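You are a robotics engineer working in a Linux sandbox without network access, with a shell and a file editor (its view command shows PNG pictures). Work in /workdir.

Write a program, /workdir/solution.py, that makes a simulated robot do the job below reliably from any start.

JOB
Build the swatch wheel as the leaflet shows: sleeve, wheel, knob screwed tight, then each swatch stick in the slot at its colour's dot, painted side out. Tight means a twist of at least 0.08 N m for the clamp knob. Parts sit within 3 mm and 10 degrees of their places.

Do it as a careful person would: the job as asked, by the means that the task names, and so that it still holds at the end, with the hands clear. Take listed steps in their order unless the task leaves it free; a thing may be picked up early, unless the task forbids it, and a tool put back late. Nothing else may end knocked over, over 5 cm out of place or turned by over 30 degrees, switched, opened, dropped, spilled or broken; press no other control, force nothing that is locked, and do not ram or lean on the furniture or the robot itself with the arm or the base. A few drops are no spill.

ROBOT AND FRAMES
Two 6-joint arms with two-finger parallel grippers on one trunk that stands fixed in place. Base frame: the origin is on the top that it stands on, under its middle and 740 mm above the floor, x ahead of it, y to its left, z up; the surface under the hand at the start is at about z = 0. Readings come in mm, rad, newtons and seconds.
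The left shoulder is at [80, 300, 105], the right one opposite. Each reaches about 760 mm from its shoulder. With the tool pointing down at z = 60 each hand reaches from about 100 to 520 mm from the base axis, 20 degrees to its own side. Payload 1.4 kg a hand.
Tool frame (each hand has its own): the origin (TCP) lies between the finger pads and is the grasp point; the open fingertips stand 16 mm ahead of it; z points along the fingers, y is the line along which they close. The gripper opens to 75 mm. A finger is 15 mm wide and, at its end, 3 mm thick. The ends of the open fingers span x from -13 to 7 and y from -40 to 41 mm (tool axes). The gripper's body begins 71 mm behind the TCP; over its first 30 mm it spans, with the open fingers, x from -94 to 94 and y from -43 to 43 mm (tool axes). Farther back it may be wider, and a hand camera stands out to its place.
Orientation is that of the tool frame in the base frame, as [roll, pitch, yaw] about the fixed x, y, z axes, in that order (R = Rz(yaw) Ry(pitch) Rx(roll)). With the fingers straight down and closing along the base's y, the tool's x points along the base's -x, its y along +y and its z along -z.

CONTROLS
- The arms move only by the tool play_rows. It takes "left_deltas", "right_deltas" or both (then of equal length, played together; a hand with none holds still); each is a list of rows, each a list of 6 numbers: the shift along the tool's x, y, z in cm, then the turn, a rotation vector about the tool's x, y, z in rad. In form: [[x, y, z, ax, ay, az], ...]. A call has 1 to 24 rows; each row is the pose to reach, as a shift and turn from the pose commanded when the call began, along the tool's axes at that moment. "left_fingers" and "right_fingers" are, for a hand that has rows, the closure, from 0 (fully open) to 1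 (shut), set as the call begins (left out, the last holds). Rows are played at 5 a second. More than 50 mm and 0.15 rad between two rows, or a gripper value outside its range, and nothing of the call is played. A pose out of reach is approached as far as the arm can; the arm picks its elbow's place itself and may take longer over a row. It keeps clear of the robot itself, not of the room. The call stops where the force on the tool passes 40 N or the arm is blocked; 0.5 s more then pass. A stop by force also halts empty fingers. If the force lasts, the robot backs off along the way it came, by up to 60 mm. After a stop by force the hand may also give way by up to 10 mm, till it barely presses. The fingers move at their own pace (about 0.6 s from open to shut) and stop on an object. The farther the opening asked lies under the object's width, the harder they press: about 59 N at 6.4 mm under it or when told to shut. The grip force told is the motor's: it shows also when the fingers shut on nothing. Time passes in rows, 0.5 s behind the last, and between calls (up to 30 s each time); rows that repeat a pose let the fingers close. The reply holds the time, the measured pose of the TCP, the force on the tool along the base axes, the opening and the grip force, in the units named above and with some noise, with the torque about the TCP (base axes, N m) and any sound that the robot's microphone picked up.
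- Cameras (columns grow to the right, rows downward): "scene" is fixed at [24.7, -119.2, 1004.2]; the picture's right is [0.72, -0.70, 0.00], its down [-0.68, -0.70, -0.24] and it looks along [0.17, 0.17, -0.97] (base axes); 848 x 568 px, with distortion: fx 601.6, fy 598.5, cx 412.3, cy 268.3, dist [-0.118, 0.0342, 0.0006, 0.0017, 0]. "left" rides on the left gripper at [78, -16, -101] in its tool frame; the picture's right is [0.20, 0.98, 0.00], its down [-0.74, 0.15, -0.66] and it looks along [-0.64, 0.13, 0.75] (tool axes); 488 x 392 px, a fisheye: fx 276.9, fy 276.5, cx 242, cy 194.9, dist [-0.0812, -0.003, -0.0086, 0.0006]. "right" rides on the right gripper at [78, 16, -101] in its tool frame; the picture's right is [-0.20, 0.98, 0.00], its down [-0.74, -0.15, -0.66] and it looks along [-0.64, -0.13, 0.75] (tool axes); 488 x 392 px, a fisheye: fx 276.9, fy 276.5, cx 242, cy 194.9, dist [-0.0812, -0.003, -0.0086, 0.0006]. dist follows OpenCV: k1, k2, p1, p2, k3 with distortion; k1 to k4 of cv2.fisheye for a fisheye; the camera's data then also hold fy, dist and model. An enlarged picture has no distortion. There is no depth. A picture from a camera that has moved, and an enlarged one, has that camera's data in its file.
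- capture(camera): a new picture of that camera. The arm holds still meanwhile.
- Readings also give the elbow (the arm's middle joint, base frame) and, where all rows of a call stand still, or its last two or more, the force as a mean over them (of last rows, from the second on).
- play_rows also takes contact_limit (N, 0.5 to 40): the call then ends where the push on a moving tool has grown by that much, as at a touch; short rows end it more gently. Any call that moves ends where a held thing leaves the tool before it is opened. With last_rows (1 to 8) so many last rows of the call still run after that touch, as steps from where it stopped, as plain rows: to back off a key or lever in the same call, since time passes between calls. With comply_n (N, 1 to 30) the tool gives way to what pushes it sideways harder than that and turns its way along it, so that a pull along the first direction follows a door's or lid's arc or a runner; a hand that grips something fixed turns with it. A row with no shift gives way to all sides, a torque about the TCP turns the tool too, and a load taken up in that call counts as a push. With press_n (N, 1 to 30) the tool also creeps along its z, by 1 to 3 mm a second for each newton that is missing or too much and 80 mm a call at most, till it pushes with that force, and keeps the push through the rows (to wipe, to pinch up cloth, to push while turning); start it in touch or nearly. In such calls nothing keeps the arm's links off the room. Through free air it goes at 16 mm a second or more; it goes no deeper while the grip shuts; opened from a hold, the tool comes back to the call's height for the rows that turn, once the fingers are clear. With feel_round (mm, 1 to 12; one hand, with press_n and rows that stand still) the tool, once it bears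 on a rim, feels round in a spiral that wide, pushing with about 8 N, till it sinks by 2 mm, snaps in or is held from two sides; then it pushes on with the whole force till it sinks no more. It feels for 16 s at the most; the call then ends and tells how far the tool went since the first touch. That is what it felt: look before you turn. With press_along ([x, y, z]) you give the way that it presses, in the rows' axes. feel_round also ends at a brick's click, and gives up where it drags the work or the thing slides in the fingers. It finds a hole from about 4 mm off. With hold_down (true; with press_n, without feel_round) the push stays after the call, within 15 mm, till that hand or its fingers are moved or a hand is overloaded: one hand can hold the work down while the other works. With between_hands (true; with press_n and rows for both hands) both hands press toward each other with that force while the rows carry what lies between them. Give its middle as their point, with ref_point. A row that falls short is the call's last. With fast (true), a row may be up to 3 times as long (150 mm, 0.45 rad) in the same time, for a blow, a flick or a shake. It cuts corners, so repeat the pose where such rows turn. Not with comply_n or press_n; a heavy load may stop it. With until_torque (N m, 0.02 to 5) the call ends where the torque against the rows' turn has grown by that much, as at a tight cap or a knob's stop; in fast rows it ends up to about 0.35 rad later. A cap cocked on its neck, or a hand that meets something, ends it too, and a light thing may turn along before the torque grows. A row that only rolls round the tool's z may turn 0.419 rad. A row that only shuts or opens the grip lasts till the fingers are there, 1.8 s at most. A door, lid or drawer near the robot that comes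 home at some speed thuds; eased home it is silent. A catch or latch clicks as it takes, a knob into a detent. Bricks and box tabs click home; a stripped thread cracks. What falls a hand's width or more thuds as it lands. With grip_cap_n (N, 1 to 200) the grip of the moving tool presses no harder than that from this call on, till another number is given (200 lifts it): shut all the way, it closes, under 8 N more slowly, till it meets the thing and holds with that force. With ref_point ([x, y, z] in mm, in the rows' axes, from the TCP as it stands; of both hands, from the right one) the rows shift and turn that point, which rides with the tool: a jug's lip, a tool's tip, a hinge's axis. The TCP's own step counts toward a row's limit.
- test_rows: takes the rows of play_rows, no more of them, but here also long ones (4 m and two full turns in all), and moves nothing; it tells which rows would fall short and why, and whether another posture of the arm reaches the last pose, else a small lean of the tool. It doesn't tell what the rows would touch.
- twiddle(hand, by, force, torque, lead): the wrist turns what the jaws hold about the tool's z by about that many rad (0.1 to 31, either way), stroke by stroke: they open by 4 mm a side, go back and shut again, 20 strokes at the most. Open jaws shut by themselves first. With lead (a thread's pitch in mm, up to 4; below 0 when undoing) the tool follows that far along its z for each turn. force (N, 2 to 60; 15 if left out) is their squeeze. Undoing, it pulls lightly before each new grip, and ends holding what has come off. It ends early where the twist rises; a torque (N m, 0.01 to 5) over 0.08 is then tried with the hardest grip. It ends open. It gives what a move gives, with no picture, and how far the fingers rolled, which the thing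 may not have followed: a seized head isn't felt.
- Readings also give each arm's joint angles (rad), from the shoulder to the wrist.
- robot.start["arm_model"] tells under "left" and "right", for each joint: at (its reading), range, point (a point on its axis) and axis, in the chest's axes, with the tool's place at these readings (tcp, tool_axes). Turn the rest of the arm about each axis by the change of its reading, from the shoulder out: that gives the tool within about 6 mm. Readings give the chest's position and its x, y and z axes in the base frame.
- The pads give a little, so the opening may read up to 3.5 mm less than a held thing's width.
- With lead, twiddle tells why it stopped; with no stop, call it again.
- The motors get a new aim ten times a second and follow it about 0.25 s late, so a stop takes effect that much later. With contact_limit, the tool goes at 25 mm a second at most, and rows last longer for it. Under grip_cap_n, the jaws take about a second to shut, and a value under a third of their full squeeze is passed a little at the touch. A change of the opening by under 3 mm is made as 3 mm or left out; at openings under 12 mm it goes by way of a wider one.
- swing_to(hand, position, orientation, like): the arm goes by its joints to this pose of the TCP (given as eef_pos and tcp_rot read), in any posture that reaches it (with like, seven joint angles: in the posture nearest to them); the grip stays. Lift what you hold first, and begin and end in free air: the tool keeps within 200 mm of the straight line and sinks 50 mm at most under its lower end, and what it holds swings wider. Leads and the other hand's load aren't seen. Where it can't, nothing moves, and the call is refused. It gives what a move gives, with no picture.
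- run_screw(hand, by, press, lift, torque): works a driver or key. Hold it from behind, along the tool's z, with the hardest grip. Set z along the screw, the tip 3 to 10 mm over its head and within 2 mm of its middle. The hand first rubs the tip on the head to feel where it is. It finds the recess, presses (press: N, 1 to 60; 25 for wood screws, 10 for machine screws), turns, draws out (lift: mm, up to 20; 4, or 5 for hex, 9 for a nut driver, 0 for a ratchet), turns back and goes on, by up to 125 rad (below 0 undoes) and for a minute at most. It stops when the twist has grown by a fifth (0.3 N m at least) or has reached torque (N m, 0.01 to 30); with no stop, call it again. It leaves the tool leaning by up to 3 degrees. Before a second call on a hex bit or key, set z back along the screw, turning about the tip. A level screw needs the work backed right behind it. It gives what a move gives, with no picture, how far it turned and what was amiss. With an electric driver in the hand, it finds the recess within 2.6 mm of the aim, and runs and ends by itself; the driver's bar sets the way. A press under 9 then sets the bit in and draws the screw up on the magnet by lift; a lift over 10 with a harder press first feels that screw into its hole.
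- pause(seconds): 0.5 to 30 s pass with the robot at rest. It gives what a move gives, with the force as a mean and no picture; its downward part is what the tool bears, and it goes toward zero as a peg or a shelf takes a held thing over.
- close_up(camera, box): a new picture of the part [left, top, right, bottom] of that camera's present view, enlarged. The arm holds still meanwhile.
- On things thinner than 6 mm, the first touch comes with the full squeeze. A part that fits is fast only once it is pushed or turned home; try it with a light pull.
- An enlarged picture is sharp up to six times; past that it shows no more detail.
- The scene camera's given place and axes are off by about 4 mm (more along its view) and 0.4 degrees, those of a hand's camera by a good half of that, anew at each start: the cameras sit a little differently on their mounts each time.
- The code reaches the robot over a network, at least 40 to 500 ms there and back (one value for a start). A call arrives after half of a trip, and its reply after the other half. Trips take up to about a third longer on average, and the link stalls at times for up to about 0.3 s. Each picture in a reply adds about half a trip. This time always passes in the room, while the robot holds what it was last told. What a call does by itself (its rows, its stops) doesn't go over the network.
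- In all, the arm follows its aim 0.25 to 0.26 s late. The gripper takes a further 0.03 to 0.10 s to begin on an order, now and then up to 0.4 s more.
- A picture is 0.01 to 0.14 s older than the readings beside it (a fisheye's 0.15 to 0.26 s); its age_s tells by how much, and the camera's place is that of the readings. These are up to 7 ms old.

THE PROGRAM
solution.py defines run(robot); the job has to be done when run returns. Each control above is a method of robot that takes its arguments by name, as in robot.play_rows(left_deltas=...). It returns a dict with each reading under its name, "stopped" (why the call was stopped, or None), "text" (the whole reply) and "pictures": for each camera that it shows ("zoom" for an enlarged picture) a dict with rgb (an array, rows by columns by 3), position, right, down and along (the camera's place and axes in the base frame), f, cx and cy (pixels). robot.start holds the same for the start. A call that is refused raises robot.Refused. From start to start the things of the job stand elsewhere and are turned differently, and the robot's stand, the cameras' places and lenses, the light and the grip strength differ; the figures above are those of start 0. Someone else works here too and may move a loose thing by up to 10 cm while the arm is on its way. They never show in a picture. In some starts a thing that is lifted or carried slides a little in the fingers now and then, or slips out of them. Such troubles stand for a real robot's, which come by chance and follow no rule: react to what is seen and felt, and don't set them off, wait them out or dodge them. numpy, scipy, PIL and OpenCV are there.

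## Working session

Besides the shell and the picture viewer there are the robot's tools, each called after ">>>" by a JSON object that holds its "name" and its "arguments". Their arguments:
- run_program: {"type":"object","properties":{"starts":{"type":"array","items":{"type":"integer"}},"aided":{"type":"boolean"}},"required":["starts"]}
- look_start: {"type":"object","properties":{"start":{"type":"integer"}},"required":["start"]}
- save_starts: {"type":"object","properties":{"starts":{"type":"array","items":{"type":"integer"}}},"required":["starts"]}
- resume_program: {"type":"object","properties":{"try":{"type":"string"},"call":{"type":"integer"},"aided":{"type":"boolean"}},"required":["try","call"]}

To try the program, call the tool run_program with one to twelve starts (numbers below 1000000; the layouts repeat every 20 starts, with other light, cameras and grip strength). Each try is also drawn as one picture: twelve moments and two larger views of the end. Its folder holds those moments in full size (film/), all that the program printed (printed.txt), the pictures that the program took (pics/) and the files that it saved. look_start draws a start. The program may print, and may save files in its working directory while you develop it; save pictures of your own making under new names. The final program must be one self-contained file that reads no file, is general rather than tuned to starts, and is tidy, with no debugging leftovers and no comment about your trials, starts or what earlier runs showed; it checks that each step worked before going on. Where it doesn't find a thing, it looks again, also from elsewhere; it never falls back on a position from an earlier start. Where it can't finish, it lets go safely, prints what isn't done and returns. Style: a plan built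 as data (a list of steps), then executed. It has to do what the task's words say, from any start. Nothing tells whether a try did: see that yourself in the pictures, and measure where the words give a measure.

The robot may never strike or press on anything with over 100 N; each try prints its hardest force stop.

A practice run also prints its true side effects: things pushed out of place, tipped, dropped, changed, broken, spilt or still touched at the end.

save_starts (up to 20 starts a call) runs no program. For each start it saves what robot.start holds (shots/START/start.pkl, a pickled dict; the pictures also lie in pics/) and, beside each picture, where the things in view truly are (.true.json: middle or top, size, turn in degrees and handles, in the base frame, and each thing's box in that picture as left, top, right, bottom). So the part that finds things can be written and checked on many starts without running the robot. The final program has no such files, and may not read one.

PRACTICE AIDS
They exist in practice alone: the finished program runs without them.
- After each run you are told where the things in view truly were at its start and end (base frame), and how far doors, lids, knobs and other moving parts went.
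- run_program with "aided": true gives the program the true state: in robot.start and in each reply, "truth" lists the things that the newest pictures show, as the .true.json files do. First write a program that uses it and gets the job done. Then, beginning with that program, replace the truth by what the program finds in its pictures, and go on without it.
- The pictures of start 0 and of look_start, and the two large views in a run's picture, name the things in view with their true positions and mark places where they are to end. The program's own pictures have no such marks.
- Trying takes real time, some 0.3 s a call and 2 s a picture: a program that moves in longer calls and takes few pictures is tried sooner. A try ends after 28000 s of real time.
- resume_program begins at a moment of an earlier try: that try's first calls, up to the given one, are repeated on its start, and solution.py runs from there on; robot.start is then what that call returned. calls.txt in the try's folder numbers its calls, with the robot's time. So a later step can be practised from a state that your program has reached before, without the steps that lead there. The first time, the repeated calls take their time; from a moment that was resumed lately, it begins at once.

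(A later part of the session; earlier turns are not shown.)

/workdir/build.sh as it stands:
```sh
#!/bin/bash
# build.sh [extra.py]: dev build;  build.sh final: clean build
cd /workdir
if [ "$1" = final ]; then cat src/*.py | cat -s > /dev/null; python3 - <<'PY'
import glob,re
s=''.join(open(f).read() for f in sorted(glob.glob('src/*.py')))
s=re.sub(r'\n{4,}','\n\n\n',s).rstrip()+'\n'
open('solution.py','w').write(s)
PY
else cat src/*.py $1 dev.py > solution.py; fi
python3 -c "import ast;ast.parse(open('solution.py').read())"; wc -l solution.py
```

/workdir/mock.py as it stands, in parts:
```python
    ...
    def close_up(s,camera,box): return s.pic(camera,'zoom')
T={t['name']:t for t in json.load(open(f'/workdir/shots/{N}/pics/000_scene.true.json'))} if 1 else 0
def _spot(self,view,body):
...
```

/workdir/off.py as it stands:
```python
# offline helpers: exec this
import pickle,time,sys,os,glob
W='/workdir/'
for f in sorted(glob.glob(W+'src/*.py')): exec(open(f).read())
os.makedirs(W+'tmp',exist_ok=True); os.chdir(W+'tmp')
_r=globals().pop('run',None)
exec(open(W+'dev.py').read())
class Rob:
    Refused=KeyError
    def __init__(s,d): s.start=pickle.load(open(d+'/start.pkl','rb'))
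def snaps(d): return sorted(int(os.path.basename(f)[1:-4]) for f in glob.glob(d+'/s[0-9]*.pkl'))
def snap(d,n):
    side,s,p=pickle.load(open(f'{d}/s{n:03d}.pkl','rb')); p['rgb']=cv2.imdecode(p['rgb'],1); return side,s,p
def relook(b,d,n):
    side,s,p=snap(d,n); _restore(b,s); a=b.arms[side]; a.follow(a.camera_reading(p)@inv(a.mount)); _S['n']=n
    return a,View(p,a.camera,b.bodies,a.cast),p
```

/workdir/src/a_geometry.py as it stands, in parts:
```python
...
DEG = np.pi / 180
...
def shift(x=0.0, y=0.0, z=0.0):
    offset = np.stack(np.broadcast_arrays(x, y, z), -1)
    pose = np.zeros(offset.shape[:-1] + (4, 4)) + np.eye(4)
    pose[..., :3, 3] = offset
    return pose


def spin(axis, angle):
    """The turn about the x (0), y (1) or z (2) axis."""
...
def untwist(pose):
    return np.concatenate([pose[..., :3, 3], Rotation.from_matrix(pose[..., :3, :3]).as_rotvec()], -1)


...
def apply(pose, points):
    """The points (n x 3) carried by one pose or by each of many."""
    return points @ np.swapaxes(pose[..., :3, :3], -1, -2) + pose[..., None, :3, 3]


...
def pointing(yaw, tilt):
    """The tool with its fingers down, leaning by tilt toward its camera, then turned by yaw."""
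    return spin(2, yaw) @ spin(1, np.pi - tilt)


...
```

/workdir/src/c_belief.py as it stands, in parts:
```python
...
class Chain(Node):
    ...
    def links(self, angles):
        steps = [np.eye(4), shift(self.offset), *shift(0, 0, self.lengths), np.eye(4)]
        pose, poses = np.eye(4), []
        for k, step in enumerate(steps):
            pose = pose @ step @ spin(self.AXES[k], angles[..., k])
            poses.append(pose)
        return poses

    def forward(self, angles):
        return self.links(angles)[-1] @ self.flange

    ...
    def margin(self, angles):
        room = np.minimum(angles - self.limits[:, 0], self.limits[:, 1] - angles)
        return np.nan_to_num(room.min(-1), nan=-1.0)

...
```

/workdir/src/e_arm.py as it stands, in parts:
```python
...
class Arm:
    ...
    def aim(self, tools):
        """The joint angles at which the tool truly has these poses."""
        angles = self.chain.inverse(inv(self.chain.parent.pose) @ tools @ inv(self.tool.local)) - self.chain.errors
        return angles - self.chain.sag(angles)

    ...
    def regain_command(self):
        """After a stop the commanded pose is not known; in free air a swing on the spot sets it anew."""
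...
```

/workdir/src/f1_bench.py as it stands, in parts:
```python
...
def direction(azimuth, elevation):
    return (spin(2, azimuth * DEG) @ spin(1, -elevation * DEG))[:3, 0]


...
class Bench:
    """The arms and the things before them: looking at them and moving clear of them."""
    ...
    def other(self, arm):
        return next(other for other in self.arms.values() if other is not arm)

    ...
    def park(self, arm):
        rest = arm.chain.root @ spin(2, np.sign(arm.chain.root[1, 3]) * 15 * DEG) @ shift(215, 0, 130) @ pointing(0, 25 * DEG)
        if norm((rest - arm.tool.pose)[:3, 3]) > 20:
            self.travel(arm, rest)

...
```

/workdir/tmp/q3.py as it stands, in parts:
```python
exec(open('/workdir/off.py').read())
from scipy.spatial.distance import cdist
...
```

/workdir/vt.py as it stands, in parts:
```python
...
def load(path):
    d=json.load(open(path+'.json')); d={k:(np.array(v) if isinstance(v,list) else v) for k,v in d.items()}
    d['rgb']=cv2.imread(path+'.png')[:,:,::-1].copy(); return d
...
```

```bash
cd /workdir && sed -i "s/true.json'))} if 1 else 0/true.json'))['things']}/" mock.py; time python3 mock.py 0; grep -E 'VIEW|PLAN|STROKE |=====|SETB|NOW|clock|Error|File' tmp/m/log.txt | cut -c1-130 | head -90
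```

```text
  2 VIEW left dist 320 elev 52 angle 63 0.0s
  5 VIEW left dist 260 elev 60 angle 85 0.2s
  8 VIEW right dist 260 elev 52 angle 70 0.1s
 10 VIEW right dist 260 elev 60 angle 58 0.0s
 13 VIEW left dist 240 elev 52 angle 63 0.1s
 16 VIEW right dist 190 elev 36 angle 65 0.2s
 18 ===== sleeve
 18 PLAN grip sleeve right open 50 q [28.0 -0.0 111.0 43.0 -25.0 -41.0] tilt 35 0.0s
 27 PLAN seat foot [295.0 30.0 22.0 0.0 0.0 0.0] q [56.0 8.0 99.0 36.0 7.0 9.0] 0.0s
 28 VIEW left dist 340 elev 14 angle 94 0.1s
 45 ===== wheel
 45 PLAN grip wheel left open 60 q [-14.0 13.0 94.0 61.0 -11.0 -41.0] tilt 16 0.0s
 55 PLAN seat foot [295.0 30.0 72.0 0.0 0.0 0.0] q [-49.0 12.0 80.0 71.0 3.0 11.0] 0.0s
 56 VIEW right dist 340 elev 4 angle 108 0.1s
 70 ===== knob
 70 PLAN grip knob right open 56 q [14.0 -8.0 121.0 43.0 6.0 13.0] tilt 24 0.0s
 80 PLAN seat foot [295.0 30.0 111.0 0.0 0.0 0.0] q [55.0 15.0 72.0 68.0 4.0 9.0] 0.0s
 81 VIEW left dist 340 elev 14 angle 92 0.0s
 96 ===== tighten
 96 STROKE left 32 [[-46.0, 18.0, 68.0, 97.0, -7.0, -114.0], [-49.0, 21.0, 64.0, 86.0, 0.0, 3.0], [-52.0, 18.0, 68.0, 97.0, 7.0, 1
180 ===== pink
180 PLAN grip pink left open 22 q [6.0 -23.0 120.0 82.0 -16.0 -84.0] tilt 16 0.0s
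188 PLAN seat wheel [348.7 61.0 75.0 0.0 0.0 30.0] q [-39.0 18.0 65.0 81.0 5.0 20.0] 0.0s
189 VIEW right dist 390 elev 20 angle 90 0.0s
204 ===== purple
204 PLAN grip purple right open 22 q [22.0 -17.0 116.0 90.0 22.0 113.0] tilt 24 0.0s
214 PLAN seat wheel [357.0 30.0 75.0 0.0 0.0 -0.0] q [46.0 30.0 49.0 83.0 -17.0 -42.0] 0.0s
216 VIEW left dist 390 elev 29 angle 93 0.0s
229 ===== blue
229 PLAN grip blue right open 22 q [54.0 2.0 100.0 71.0 -5.0 -36.0] tilt 8 0.3s
239 PLAN seat rack [227.0 -262.0 8.0 0.0 0.0 -0.0] q [7.0 -23.0 119.0 84.0 8.0 97.0] 0.3s
241 VIEW left dist 340 elev 12 angle 71 0.1s
256 PLAN grip blue right open 22 q [-5.0 -22.0 120.0 84.0 -32.0 -96.0] tilt 32 0.0s
266 PLAN seat wheel [348.7 -1.0 75.0 0.0 0.0 -30.0] q [44.0 12.0 77.0 60.0 -8.0 -14.0] 0.0s
267 VIEW left dist 390 elev 29 angle 90 0.0s
278 ===== teal
278 PLAN grip teal left open 22 q [-10.0 -24.0 122.0 76.0 31.0 79.0] tilt 32 0.3s
287 PLAN seat wheel [295.0 -32.0 75.0 0.0 0.0 -90.0] q [-61.0 19.0 67.0 77.0 -28.0 -57.0] 0.3s
288 VIEW right dist 340 elev 7 angle 84 0.0s
299 PLAN grip teal right open 22 q [56.0 6.0 82.0 72.0 26.0 51.0] tilt 32 0.0s
306 PLAN seat wheel [326.0 -23.7 75.0 0.0 0.0 -60.0] q [49.0 5.0 85.0 59.0 10.0 16.0] 0.0s
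307 VIEW left dist 390 elev 22 angle 94 0.0s
318 ===== grey
318 PLAN grip grey left open 22 q [-27.0 -22.0 119.0 70.0 21.0 61.0] tilt 24 0.0s
328 PLAN seat wheel [241.3 61.0 75.0 0.0 0.0 150.0] q [-48.0 2.0 85.0 85.0 23.0 71.0] 0.0s
329 VIEW right dist 390 elev 29 angle 97 0.0s
343 ===== white
343 PLAN grip white right open 22 q [41.0 -15.0 115.0 63.0 -18.0 -46.0] tilt 24 0.0s
353 PLAN seat wheel [264.0 83.7 75.0 0.0 0.0 120.0] q [64.0 25.0 56.0 77.0 13.0 32.0] 0.0s
354 VIEW left dist 340 elev 7 angle 94 0.0s
366 ===== black
366 PLAN grip black left open 22 q [-17.0 -20.0 117.0 87.0 -15.0 -107.0] tilt 16 0.0s
376 PLAN seat wheel [295.0 92.0 75.0 0.0 0.0 90.0] q [-42.0 5.0 81.0 81.0 -11.0 -41.0] 0.0s
377 VIEW right dist 340 elev 7 angle 91 0.1s
390 ===== brown
390 PLAN grip brown right open 22 q [46.0 -4.0 108.0 81.0 6.0 -44.0] tilt 8 0.4s
399 PLAN seat wheel [241.3 -1.0 75.0 0.0 0.0 30.0] q [48.0 10.0 77.0 89.0 -8.0 107.0] 0.3s
400 VIEW left dist 340 elev 14 angle 61 0.0s
414 PLAN grip brown left open 22 q [-59.0 -3.0 93.0 57.0 1.0 1.0] tilt 32 0.0s
421 PLAN seat wheel [326.0 83.7 75.0 0.0 0.0 60.0] q [-41.0 -5.0 95.0 57.0 -6.0 -9.0] 0.0s
422 VIEW right dist 390 elev 22 angle 95 0.0s
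433 ===== green
433 PLAN grip green left open 22 q [-71.0 47.0 38.0 63.0 10.0 17.0] tilt 32 0.0s
442 PLAN seat wheel [295.0 -32.0 75.0 0.0 0.0 -90.0] q [-61.0 19.0 66.0 78.0 -28.0 -57.0] 0.0s
443 VIEW right dist 340 elev 14 angle 79 0.0s
456 ===== yellow
456 PLAN grip yellow left open 22 q [6.0 -22.0 119.0 85.0 24.0 96.0] tilt 24 0.0s
465 PLAN seat wheel [264.0 -23.7 75.0 0.0 0.0 -120.0] q [-60.0 13.0 73.0 72.0 -12.0 -28.0] 0.0s
466 VIEW right dist 340 elev 7 angle 93 0.0s
481 ===== orange
481 PLAN grip orange right open 22 q [34.0 -19.0 118.0 67.0 -20.0 -54.0] tilt 24 0.0s
491 PLAN seat wheel [241.3 -1.0 75.0 0.0 0.0 -150.0] q [54.0 11.0 74.0 83.0 -22.0 -64.0] 0.0s
492 VIEW left dist 390 elev 22 angle 106 0.0s
506 ===== red
506 PLAN grip red left open 22 q [-30.0 -22.0 121.0 63.0 27.0 56.0] tilt 32 0.0s
515 PLAN seat wheel [233.0 30.0 75.0 0.0 0.0 180.0] q [-51.0 -6.0 95.0 64.0 20.0 34.0] 0.0s
516 VIEW right dist 390 elev 28 angle 99 0.0s
532 clock 900.0999999999962 real 18 cpu 28
real	0m18.517s
user	0m28.032s
sys	0m0.376s
```

```bash
cd /workdir && cat > ex4.py <<'E'

def run(robot):
    import pickle
    b = Bench(robot); rng = np.random.default_rng(1); out = []
    for a in b.arms.values(): a.regain_command(); b.park(a)
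    while len(out) < 260:
        W = b.arms[rng.choice(['left', 'right'])]; O = b.other(W)
        c = np.array([295, 30, 90]) + 62 * direction(rng.uniform(0, 360), 0) * (rng.random() < .8)
        T = shift(*(c + [0, 0, rng.uniform(40, 100)])) @ pointing(rng.uniform(0, 6.3), rng.uniform(-10, 40) * DEG)
        if W.chain.margin(W.aim(T)) < 4 * DEG: continue
        for _ in range(50):
            yaw, tilt, aside = rng.uniform(0, 6.3), rng.uniform(10, 66) * DEG, rng.choice([-25, 0, 25]) * DEG
            spot = O.mount @ spin(0, 21 * DEG) @ spin(1, aside) @ shift(0, 0, np.linspace(370, 150, 12))
            V = shift(*c) @ pointing(yaw, tilt) @ shift(*-spot[:, :3, 3].T)
            ok = O.chain.margin(O.aim(V)) > 4 * DEG
            if ok.all() and V[:, 2, 3].min() > 60: break
        else: continue
        qW, qO = np.tile(W.aim(T), (13, 1)), np.vstack([O.aim(V[0]), O.aim(V)])
        rows = {f'{a.side}_deltas': (untwist(inv(a.chain.forward(a.sent)) @ a.chain.forward(q)) / (10, 10, 10, 1, 1, 1)).tolist() for a, q in ((W, qW), (O, qO))}
        try: r = robot.test_rows(**rows); t = r['text']
        except robot.Refused as e: t = 'REF ' + str(e)
        out.append((W.side, qW[0], qO, t))
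    pickle.dump(out, open('pairs.pkl', 'wb'))
    print(out[0][3], out[1][3])
E
./build.sh ex4.py
```

```text
1602 solution.py
```

>>> {"name": "run_program", "arguments": {"starts": [0]}}

```text
start 0: the program ran to its end; ended at 83 s after 264 calls; force stops 0; side effects: none; picture: runs/014_start0/film.png
truly, at the start (base frame, mm): spacer sleeve middle [328.0, -103.0, 33.0], turned 95.0 degrees; slotted wheel middle [390.0, 219.0, 25.0], turned -2.0 degrees; red swatch stick middle [227.0, 152.0, 45.0], turned -90.0 degrees; orange swatch stick middle [227.0, -160.0, 45.0], turned -90.0 degrees; yellow swatch stick middle [227.0, 288.0, 45.0], turned -90.0 degrees; green swatch stick middle [227.0, -228.0, 45.0], turned -90.0 degrees; teal swatch stick middle [227.0, 220.0, 45.0], turned -90.0 degrees; blue swatch stick middle [227.0, -92.0, 45.0], turned -90.0 degrees; purple swatch stick middle [227.0, -262.0, 45.0], turned -90.0 degrees; pink swatch stick middle [227.0, 322.0, 45.0], turned -90.0 degrees; brown swatch stick middle [227.0, -194.0, 45.0], turned -90.0 degrees; black swatch stick middle [227.0, 254.0, 45.0], turned -90.0 degrees; white swatch stick middle [227.0, -126.0, 45.0], turned -90.0 degrees; grey swatch stick middle [227.0, 186.0, 45.0], turned -90.0 degrees; clamp knob middle [327.0, -239.0, 17.0], turned 43.0 degrees; green parts board middle [330.0, 30.0, 10.0], turned -90.0 degrees
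truly, at the end (base frame, mm): spacer sleeve middle [328.0, -103.0, 33.0], turned 95.0 degrees; slotted wheel middle [390.0, 219.0, 25.0], turned -2.0 degrees; red swatch stick middle [227.0, 152.0, 45.0], turned -90.0 degrees; orange swatch stick middle [227.0, -160.0, 45.0], turned -90.0 degrees; yellow swatch stick middle [227.0, 288.0, 45.0], turned -90.0 degrees; green swatch stick middle [227.0, -228.0, 45.0], turned -90.0 degrees; teal swatch stick middle [227.0, 220.0, 45.0], turned -90.0 degrees; blue swatch stick middle [227.0, -92.0, 45.0], turned -90.0 degrees; purple swatch stick middle [227.0, -262.0, 45.0], turned -90.0 degrees; pink swatch stick middle [227.0, 322.0, 45.0], turned -90.0 degrees; brown swatch stick middle [227.0, -194.0, 45.0], turned -90.0 degrees; black swatch stick middle [227.0, 254.0, 45.0], turned -90.0 degrees; white swatch stick middle [227.0, -126.0, 45.0], turned -90.0 degrees; grey swatch stick middle [227.0, 186.0, 45.0], turned -90.0 degrees; clamp knob middle [327.0, -239.0, 17.0], turned 43.0 degrees; swatch wheel foot middle [295.0, 30.0, 63.0], turned -90.0 degrees
left hand would fall short: row 11, 12, 13 (row 11: the arm would meet the other arm; short by 12.0 mm and 0.0 rad; another posture of the arm reaches the last pose) every row is in reach
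```

```bash
cd /workdir && cat > tmp/q4.py <<'E'
exec(open('/workdir/off.py').read())
import re,collections
d=W+'runs/014_start0'; b=Bench(Rob(d)); D=pickle.load(open(d+'/pairs.pkl','rb'))
print(collections.Counter(re.sub(r'[\d., ]+',' ',t)[:90] for *_,t in D).most_common(8))
B=[];F=[]
for side,qW,qO,t in D:
    Wk=b.arms[side]; O=b.other(Wk)
    m=re.fullmatch(r'(\w+) hand would fall short: row ([\d, ]+) \(row (\d+): the arm would meet the other arm; short by ([\d.]+) mm[^()]*\)',t.strip())
    def pair(q): return (qW,q) if side=='left' else (q,qW)
    if 'every row' in t: F.append(pair(qO[-1]))
    elif m and m[1]==O.side and int(m[3])>2:
        k=int(m[3])-1; s=float(m[4])/20
        if s<=1.3: B.append(pair(qO[k]+(qO[k-1]-qO[k])*s))
print(len(B),len(F))
L,R=b.arms.values()
def pts(a,q):
    l=a.chain.links(q); T=a.chain.root@l[-1]@a.chain.flange
    P=[(a.chain.root@l[k])[...,:3,3] for k in (2,3,4)]
    return np.stack(P+[apply(T,np.array([p]))[:,0] for p in [(-44,0,-80),(0,0,-80),(0,0,0),a.mount[:3,3]]],1)
names='elbow j4 j5 palm body tcp cam'.split()
B,F=np.array(B),np.array(F); pickle.dump((B,F),open(W+'tmp/BF.pkl','wb'))
for nm,Q in(('B',B),('F',F)):
    dd=norm(pts(L,Q[:,0])[:,:,None]-pts(R,Q[:,1])[:,None],axis=-1)
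    print(nm,'min');print(dd.min(0).round())
    if nm=='B': print('max'); print(dd.max(0).round()); print('sd'); print(dd.std(0).round())
E
python3 tmp/q4.py
```

```text
[('every row is in reach', 92), ('right hand would fall short: row (row : the arm would meet the other arm; short by mm and ', 74), ('left hand would fall short: row (row : the arm would meet the other arm; short by mm and r', 42), ("right hand would fall short: row (row : the arm would meet the robot's body; short by mm a", 19), ('left hand would fall short: row (row : joint at its end ( is at the shoulder); short by mm', 12), ('right hand would fall short: row (row : joint at its end ( is at the shoulder); short by m', 12), ("left hand would fall short: row (row : the arm would meet the robot's body; short by mm an", 9)]
115 92
B min
[[417. 210. 169. 136. 165. 176. 224.]
 [258. 139. 143. 118. 160. 169. 136.]
 [206. 135. 119.  87. 129. 127.  66.]
 [176. 114.  90.  37.  60.  77.  29.]
 [204. 155. 112.  48.  77.  63.  33.]
 [211. 167. 129.  72.  77.  21.  30.]
 [249. 124.  80.  22.  27.  44.  87.]]
max
[[658. 484. 486. 528. 503. 565. 512.]
 [470. 269. 264. 339. 340. 415. 334.]
 [460. 308. 290. 281. 276. 353. 329.]
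 [507. 363. 334. 266. 280. 278. 340.]
 [499. 354. 318. 243. 255. 279. 314.]
 [533. 416. 374. 298. 301. 238. 345.]
 [570. 386. 319. 280. 270. 321. 342.]]
sd
[[47. 51. 59. 69. 60. 68. 57.]
 [50. 21. 24. 41. 30. 41. 36.]
 [62. 27. 22. 38. 25. 40. 39.]
 [74. 43. 37. 35. 29. 36. 50.]
 [68. 35. 30. 35. 26. 39. 49.]
 [75. 44. 42. 36. 38. 39. 59.]
 [73. 44. 43. 50. 47. 53. 57.]]
F min
[[451. 250. 220. 228. 250. 262. 288.]
 [237. 162. 145. 154. 188. 205. 132.]
 [208. 142. 111. 103. 121. 146.  64.]
 [247. 152.  97.  37.  36.  77.  39.]
 [263. 163. 119.  50.  64.  67.  35.]
 [279. 197. 133.  69.  65.   8.  74.]
 [259. 131.  72.  47.  74.  76.  89.]]
```

```bash
cd /workdir && cat > tmp/q5.py <<'E'
exec(open('/workdir/off.py').read())
from scipy.optimize import least_squares
import itertools
d=W+'runs/014_start0'; b=Bench(Rob(d)); L,R=b.arms.values(); B,F=pickle.load(open(W+'tmp/BF.pkl','rb'))
LK={nm:[[a.chain.root@l for l in a.chain.links(Q[:,i])] for i,a in enumerate((L,R))] for nm,Q in(('B',B),('F',F))}
def gap(x,ks,nm):
    x=x.reshape(-1,4)
    P=[np.stack([apply(LK[nm][i][k],v[None,:3])[:,0] for k,v in zip(ks,x)],1) for i in (0,1)]
    return (norm(P[0][:,:,None]-P[1][:,None],axis=-1)-x[:,3,None]-x[:,3]).min((1,2))
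rng=np.random.default_rng(0); res=[]
for ks in [(2,),(3,),(4,),(5,),(2,3),(2,4),(3,4),(3,5),(2,5),(4,5),(3,3),(2,3,4),(2,3,5),(3,4,5)]:
    best=None
    for t in range(6):
        x=np.concatenate([np.r_[rng.normal(size=3)*25+[0,0,230*(k==2)],90] for k in ks])
        r=least_squares(lambda x:np.r_[gap(x,ks,'B'),np.minimum(gap(x,ks,'F'),0)],x,loss='soft_l1',f_scale=4,max_nfev=60)
        if best is None or r.cost<best.cost: best=r
    g=gap(best.x,ks,'B'); print(ks,round(best.cost),best.x.round(),'B pct',np.percentile(g,[0,5,50,95,100]).round(),'F min',gap(best.x,ks,'F').min().round())
E
python3 tmp/q5.py
```

```text
(2,) 5351 [ 11.  -1. 281.  78.] B pct [-30. -18.   1.  37. 137.] F min -22.0
(3,) 5292 [-15.   0.  33.  76.] B pct [-22. -16.   0.  36. 139.] F min -20.0
(4,) 5715 [ -8.   1. -19.  73.] B pct [-26. -20.   1.  34. 158.] F min -23.0
(5,) 5687 [ -6.   2. -26.  77.] B pct [-28. -22.   1.  34. 148.] F min -27.0
(2, 3) 3015 [-28.  -3. 237.  81. -53.  -1.  92.  38.] B pct [-20. -14.   0.  24.  93.] F min -10.0
(2, 4) 3083 [-27.  -1. 246.  80. -50.  -2.  13.  39.] B pct [-20. -13.   0.  25. 103.] F min -6.0
(3, 4) 3028 [ -9.  -2. -34.  84. -50.  -2.   9.  40.] B pct [-25. -13.  -0.  26.  96.] F min -6.0
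(3, 5) 4240 [-10.  -2.  13.  78.  -8.   1.  15.  59.] B pct [-23. -15.   1.  28. 120.] F min -29.0
(2, 5) 4326 [-16.  -5. 262.  80.  -3.   2.   2.  67.] B pct [-30. -15.   1.  24. 108.] F min -27.0
(4, 5) 3766 [ -3.   0. -11.  70. -25.  16. 128.  15.] B pct [-20. -14.   1.  25. 121.] F min -21.0
(3, 3) 2957 [ -6.  -2. -34.  85. -52.  -0.  91.  38.] B pct [-28. -13.   0.  25.  91.] F min -9.0
(2, 3, 4) 2693 [-33.  -6. 236.  78. -57.  -2.  84.  38. -11.  72. 132.  25.] B pct [-19. -11.   0.  23.  92.] F min -9.0
(2, 3, 5) 2684 [ -21.   -1.  238.   74.  -54.   -1.   84.   39.   15.    0. -110.   49.] B pct [-24. -12.  -0.  22. 109.] F min -7.0
(3, 4, 5) 2697 [ -10.   -4.  -34.   83.  -48.   -2.   11.   41.   99.  142. -143.  -29.] B pct [-27. -12.   0.  22.  95.] F min -7.0
```

```bash
cd /workdir && wc -l src/*.py dev.py && cat build.sh && cat src/a_*.py src/b_*.py
```

```text
  108 src/a_geometry.py
  170 src/b_shapes.py
  162 src/c_belief.py
  223 src/d_vision.py
  195 src/e_arm.py
   46 src/f0_parts.py
  202 src/f1_bench.py
   98 src/g0_planner.py
  274 src/h_job.py
  100 dev.py
 1578 total
#!/bin/bash
# build.sh [extra.py]: dev build;  build.sh final: clean build
cd /workdir
if [ "$1" = final ]; then cat src/*.py | cat -s > /dev/null; python3 - <<'PY'
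import glob,re
s=''.join(open(f).read() for f in sorted(glob.glob('src/*.py')))
s=re.sub(r'\n{4,}','\n\n\n',s).rstrip()+'\n'
open('solution.py','w').write(s)
PY
else cat src/*.py $1 dev.py > solution.py; fi
python3 -c "import ast;ast.parse(open('solution.py').read())"; wc -l solution.py
"""Builds the swatch wheel: sleeve, wheel, knob screwed tight, then the twelve swatch sticks.

The hand cameras fit models of the parts to the edges in their pictures. One Kalman filter turns
these fits into the places of the parts and into the errors of both arms and cameras. Lengths are
in mm, angles in rad, poses are 4 x 4 matrices, and a twist is a shift followed by a turn.
"""
from collections import namedtuple
from itertools import accumulate

import cv2
import numpy as np
from numpy.linalg import inv, norm
from scipy.optimize import linear_sum_assignment
from scipy.spatial import ConvexHull
from scipy.spatial.transform import Rotation

DEG = np.pi / 180
X, Y, Z = np.eye(3)


class Setback(Exception):
    """A step has not worked."""


class Stop(Setback):
    """The robot has ended a move early."""


# ---------------------------------------------------------------------------------------- geometry

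def unit(v):
    return v / (norm(v, axis=-1, keepdims=True) + 1e-12)


def shift(x=0.0, y=0.0, z=0.0):
    offset = np.stack(np.broadcast_arrays(x, y, z), -1)
    pose = np.zeros(offset.shape[:-1] + (4, 4)) + np.eye(4)
    pose[..., :3, 3] = offset
    return pose


def spin(axis, angle):
    """The turn about the x (0), y (1) or z (2) axis."""
    i, j = (axis + 1) % 3, (axis + 2) % 3
    pose = np.zeros(np.shape(angle) + (4, 4)) + np.eye(4)
    pose[..., i, i] = pose[..., j, j] = np.cos(angle)
    pose[..., j, i] = np.sin(angle)
    pose[..., i, j] = -np.sin(angle)
    return pose


def turns(step, first=0, last=360):
    return spin(2, np.arange(first, last, step) * DEG)


def frame(position, rotation):
    pose = shift(*np.moveaxis(np.asarray(position, float), -1, 0))
    pose[..., :3, :3] = rotation.as_matrix()
    return pose


def twist(x):
    return frame(x[..., :3], Rotation.from_rotvec(x[..., 3:]))


def untwist(pose):
    return np.concatenate([pose[..., :3, 3], Rotation.from_matrix(pose[..., :3, :3]).as_rotvec()], -1)


def adjoint(pose):
    turn = pose[:3, :3]
    return np.block([[turn, np.cross(pose[:3, 3], turn.T).T], [np.zeros((3, 3)), turn]])


def apply(pose, points):
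    """The points (n x 3) carried by one pose or by each of many."""
    return points @ np.swapaxes(pose[..., :3, :3], -1, -2) + pose[..., None, :3, 3]


def seen_from(pose, point):
    """One point in the frame of a pose or of each of many."""
    return np.einsum("...ji,...j->...i", pose[..., :3, :3], point - pose[..., :3, 3])


def row_lengths(poses):
    """How many rows of play_rows each step along some paths of the tool takes, with a little to spare."""
    steps = inv(poses[..., :-1, :, :]) @ poses[..., 1:, :, :]
    ways = untwist(steps.reshape(-1, 4, 4)).reshape(steps.shape[:-2] + (6,))
    return np.maximum(norm(ways[..., :3], axis=-1) / 44, norm(ways[..., 3:], axis=-1) / 0.135)


def grid(*axes):
    return [a.ravel() for a in np.meshgrid(*axes, indexing="ij")]


def pointing(yaw, tilt):
    """The tool with its fingers down, leaning by tilt toward its camera, then turned by yaw."""
    return spin(2, yaw) @ spin(1, np.pi - tilt)


def tilt_of(pose):
    return np.arccos(np.clip(pose[..., 2, 2], -1, 1))


def spread(mm, degrees):
    """Six standard deviations, from one or three each for the shift and the turn."""
    return np.r_[np.ones(3) * mm, np.ones(3) * degrees * DEG]


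# ------------------------------------------------------------------------------------------ shapes
# An edge sample has six rows: point, tangent, outward direction, the normals of the two faces that
# meet there, and the colour inside. It shows where just one of the two faces is turned to the eye.

def edge_samples(a, b, outward, normal_a, normal_b, colour, step):
    count = max(1, round(norm(b - a) / step))
    return [[a + (k + 0.5) / count * (b - a), unit(b - a), outward, normal_a, normal_b, colour]
            for k in range(count)]


def mark(corners, normal, colour, step=4.0):
    """The edge samples of a flat convex patch of colour."""
    corners = np.asarray(corners, float)
    return np.array([sample for a, b in zip(corners, np.roll(corners, -1, 0)) for sample in edge_samples(
        a, b, (a + b) / 2 - corners.mean(0), normal, np.zeros(3), colour, step)])


def circle(radius, z, count=32, x=0.0, y=0.0):
    a = np.arange(count) * 2 * np.pi / count
    radius *= 1 + np.pi ** 2 / 2 / count ** 2
    return np.c_[x + radius * np.cos(a), y + radius * np.sin(a), np.full(count, z)]


def block(x, y, z):
    return np.stack(grid(x, y, z), 1).astype(float)


def rod(radius, bottom, top, count=32, x=0.0, y=0.0):
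    return np.vstack([circle(radius, z, count, x, y) for z in (bottom, top)])


class Solid:
    """The convex hull of some corners. Without a colour, its outline is not looked for."""

    def __init__(self, corners, colour=None, step=4.0):
        hull = ConvexHull(corners)
        self.corners = hull.points[hull.vertices]
        self.planes = np.unique(hull.equations.round(4), axis=0)
        self.centre = (self.corners.min(0) + self.corners.max(0)) / 2
        self.radius = norm(self.corners - self.centre, axis=1).max()
        samples = []
        for face, others in enumerate(hull.neighbors):
            for k, other in enumerate(others):
                n, m = hull.equations[[face, other], :3]
                if other > face and n @ m < 0.9999:
                    a, b = hull.points[np.delete(hull.simplices[face], k)]
                    samples += edge_samples(a, b, n + m, n, m, colour or (0, 0, 0), step)
        samples = np.array(samples)
        self.points = np.vstack([self.corners, samples[:, 0]])
        self.edges = samples if colour else samples[:0]

    def heights(self, points):
        return points @ self.planes[:, :3].T + self.planes[:, 3]

    def hides(self, eye, points):
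        """Which of the points lie behind this solid."""
        rays = points - eye
        along = np.clip((self.centre - eye) @ rays.T / (rays ** 2).sum(1), 0, 1)
        hidden = norm(eye + along[:, None] * rays - self.centre, axis=1) < self.radius
        if hidden.any():
            a, b = self.heights(eye) + 0.25, self.heights(points[hidden]) + 0.25
            cut = a / (a - b + 1e-9)
            enter = np.where(a > 0, np.where(b < 0, cut, 2), 0).max(1)
            hidden[hidden] = (0 < enter) & (enter < np.where((a <= 0) & (b > 0), cut, 1).min(1))
        return hidden


class Shape:
    """Convex solids and the marks on them, with points spread over them for clearance tests."""

    def __init__(self, solids, marks=(), spacing=6.0):
        self.solids = solids
        self.edges = np.vstack([s.edges for s in solids] + list(marks))
        for solid in solids:
            self.edges = self.edges[solid.heights(self.edges[:, 0] + 0.3 * unit(self.edges[:, 2])
                                                  + 0.2 * self.edges[:, 3]).max(1) > -0.05]
        points = np.vstack([s.points for s in solids] + [m[:, 0] for m in marks])
        self.points = points[np.unique(np.round(points / spacing), axis=0, return_index=True)[1]]
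        self.centre = (points.min(0) + points.max(0)) / 2
        self.radius = norm(points - self.centre, axis=1).max()
        self.height = points[:, 2].max()


PAINTS = {
    "red": (165, 35, 42), "orange": (205, 90, 35), "yellow": (205, 165, 35), "green": (42, 112, 60),
    "teal": (42, 122, 132), "blue": (38, 52, 175), "purple": (88, 42, 128), "pink": (220, 125, 160),
    "brown": (112, 62, 42), "black": (40, 38, 40), "white": (212, 205, 205), "grey": (100, 100, 108)}
PLASTIC, STEEL, FELT, BEIGE = (166, 166, 174), (150, 150, 155), (112, 150, 126), (190, 170, 145)
SHADE, RUBBER = (70, 70, 74), (48, 48, 48)

BOARD_TOP, BOARD_SIZE = 8.0, np.array([257.6, 626.6])
FOOT_TOP, POST_SHOULDER, THREAD_START, POST_TOP = 14.0, 97.6, 103.0, 110.0
SLEEVE_HEIGHT, DISC_TOP, HUB_TOP, RACK_TOP, SLOT_FLOOR = 50.0, 14.0, 34.0, 11.0, 3.0
RACKS = shift(-103, np.array([207, -207])) @ spin(2, np.pi)  # on the board
RACK_SLOTS = shift(0, 34.0 * (np.arange(6) - 2.5))
WHEEL_SPOKES = spin(2, np.pi + np.arange(12) * 30 * DEG)
WHEEL_SLOTS = WHEEL_SPOKES @ shift(62.0, 0, SLOT_FLOOR)


def board_shape():
    corners = block(*np.outer(BOARD_SIZE / 2 - 9.6, [-1, 1]), [0])
    return Shape([Solid(np.vstack([rod(9.6, -BOARD_TOP, 0, 12, x, y) for x, y, _ in corners]), FELT, 10)])


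def foot_shape():
    """The arrow points along -x; the flat of the post faces +x."""
    arrow = [(x, y, z) for x, y in ((-52, 0), (-32, 9), (-32, -9)) for z in (FOOT_TOP + 0.5, 15)]
    post = np.vstack([rod(5.85, FOOT_TOP, 94.5, 24), circle(4.3, POST_SHOULDER, 24)])
    post[:, 0] = np.minimum(post[:, 0], 4.1)
    return Shape([Solid(rod(54.6, 0, 11, 72), None, 8),
                  Solid(np.vstack([circle(54.6, 11, 72), circle(52, FOOT_TOP, 72)]), STEEL, 8),
                  Solid(arrow, PAINTS["red"], 1.5), Solid(post, STEEL),
                  Solid(np.vstack([rod(2.9, POST_SHOULDER, 108.3, 16), circle(1.8, POST_TOP, 16)]), STEEL, 3)], spacing=8)


def rack_shape():
    return Shape([Solid(block((-11.9, 11.9), (-100.2, 100.2), (0, RACK_TOP)), PLASTIC, 3)], spacing=12)


def wheel_shape():
    """The red dot lies toward -x, as the foot's arrow does."""
    label = np.array([(77.9, -8.1, 3.1), (77.9, 8.1, 3.1), (77.9, 8.1, 12.2), (77.9, -8.1, 12.2)])
    marks = []
    for spoke, paint in zip(WHEEL_SPOKES, PAINTS.values()):
        marks.append(mark(apply(spoke, circle(7.65, 14.6, 20, 47)), Z, paint))
        marks.append(mark(apply(spoke, label), unit(spoke[:3, 0] - 0.4 * Z), paint))
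    return Shape([Solid(rod(77.5, 0, DISC_TOP, 60), PLASTIC, 14), Solid(rod(15.7, DISC_TOP, HUB_TOP), None, 8)],
                 marks, 10)


def sleeve_shape():
    return Shape([Solid(rod(10.9, 0, SLEEVE_HEIGHT), (185, 185, 185))])


def knob_shape():
    return Shape([Solid(np.vstack([rod(14.4, 0, 14.8), circle(12.8, 16), circle(6, 18)]), (35, 35, 38), 3)])


def stick_shape(paint):
    """The origin is at the tip, z runs to the head, and x leaves the painted side."""
    profile = [(48, 7.3), (49.7, 7.9), (62.5, 7.9), (71, 6.2), (73.4, 4.9)]
    outline = np.array([(-1.4, side * half, z) for z, half in profile for side in (-1, 1)])
    rim, dome = outline + 0.3 * X, block([1.4], (-4.2, 4.2), (49, 66))
    stripe = [(1.4, -5.55, 29.3), (1.4, 5.55, 29.3), (1.4, 5.55, 48), (1.4, -5.55, 48)]
    shape = Shape([Solid(block((-1.4, 1.4), (-5.55, 5.55), (0, 48)), BEIGE, 1.5),
                   Solid(np.vstack([outline, rim]), BEIGE, 2.5), Solid(np.vstack([rim, dome]), paint, 2.5)],
                  [mark(stripe, X, paint, 2.5)], 5)
    _, y, z = shape.edges[:, 0].T
    shape.edges = shape.edges[(np.abs(z - 48.5) > 1) | (np.abs(y) > 6)]
    return shape


def finger_shape(side):
    """The origin is in the plane of the pad, with the tool's axes."""
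    tip = [(6.1, 0, 16), (6.1, 2.8, 16), (-5.8, 0, 16), (-5.8, 2.8, 16)]
    knuckle = [(6.25, 0.6, -14), (6.25, 8.1, -14), (-31.4, 0.6, -14), (-31.4, 2.5, -14)]
    root = [(6.5, 0, -60), (6.5, 23, -48), (-95, 0, -60), (-92, 2.5, -48), (6.5, 20, -60)]
    shape = Shape([Solid(np.multiply(tip + knuckle, (1, side, 1)), RUBBER, 1.5),
                   Solid(np.multiply(knuckle + root, (1, side, 1)))], spacing=20)
    shape.edges = shape.edges[shape.edges[:, 0, 2] > -12]
    return shape


def palm_shape(side):
    lens = block((72, 99), (-17 * side - 14, -17 * side + 14), (-124, -96))
    return Shape([Solid(block((-97, 10), (-43, 43), (-85, -58)), None, 20),
                  Solid(rod(33, -200, -85, 12, -44), None, 25),
                  Solid(np.vstack([lens, block([-15], (-8, 8), (-160, -140))]), None, 25)], spacing=20)
```

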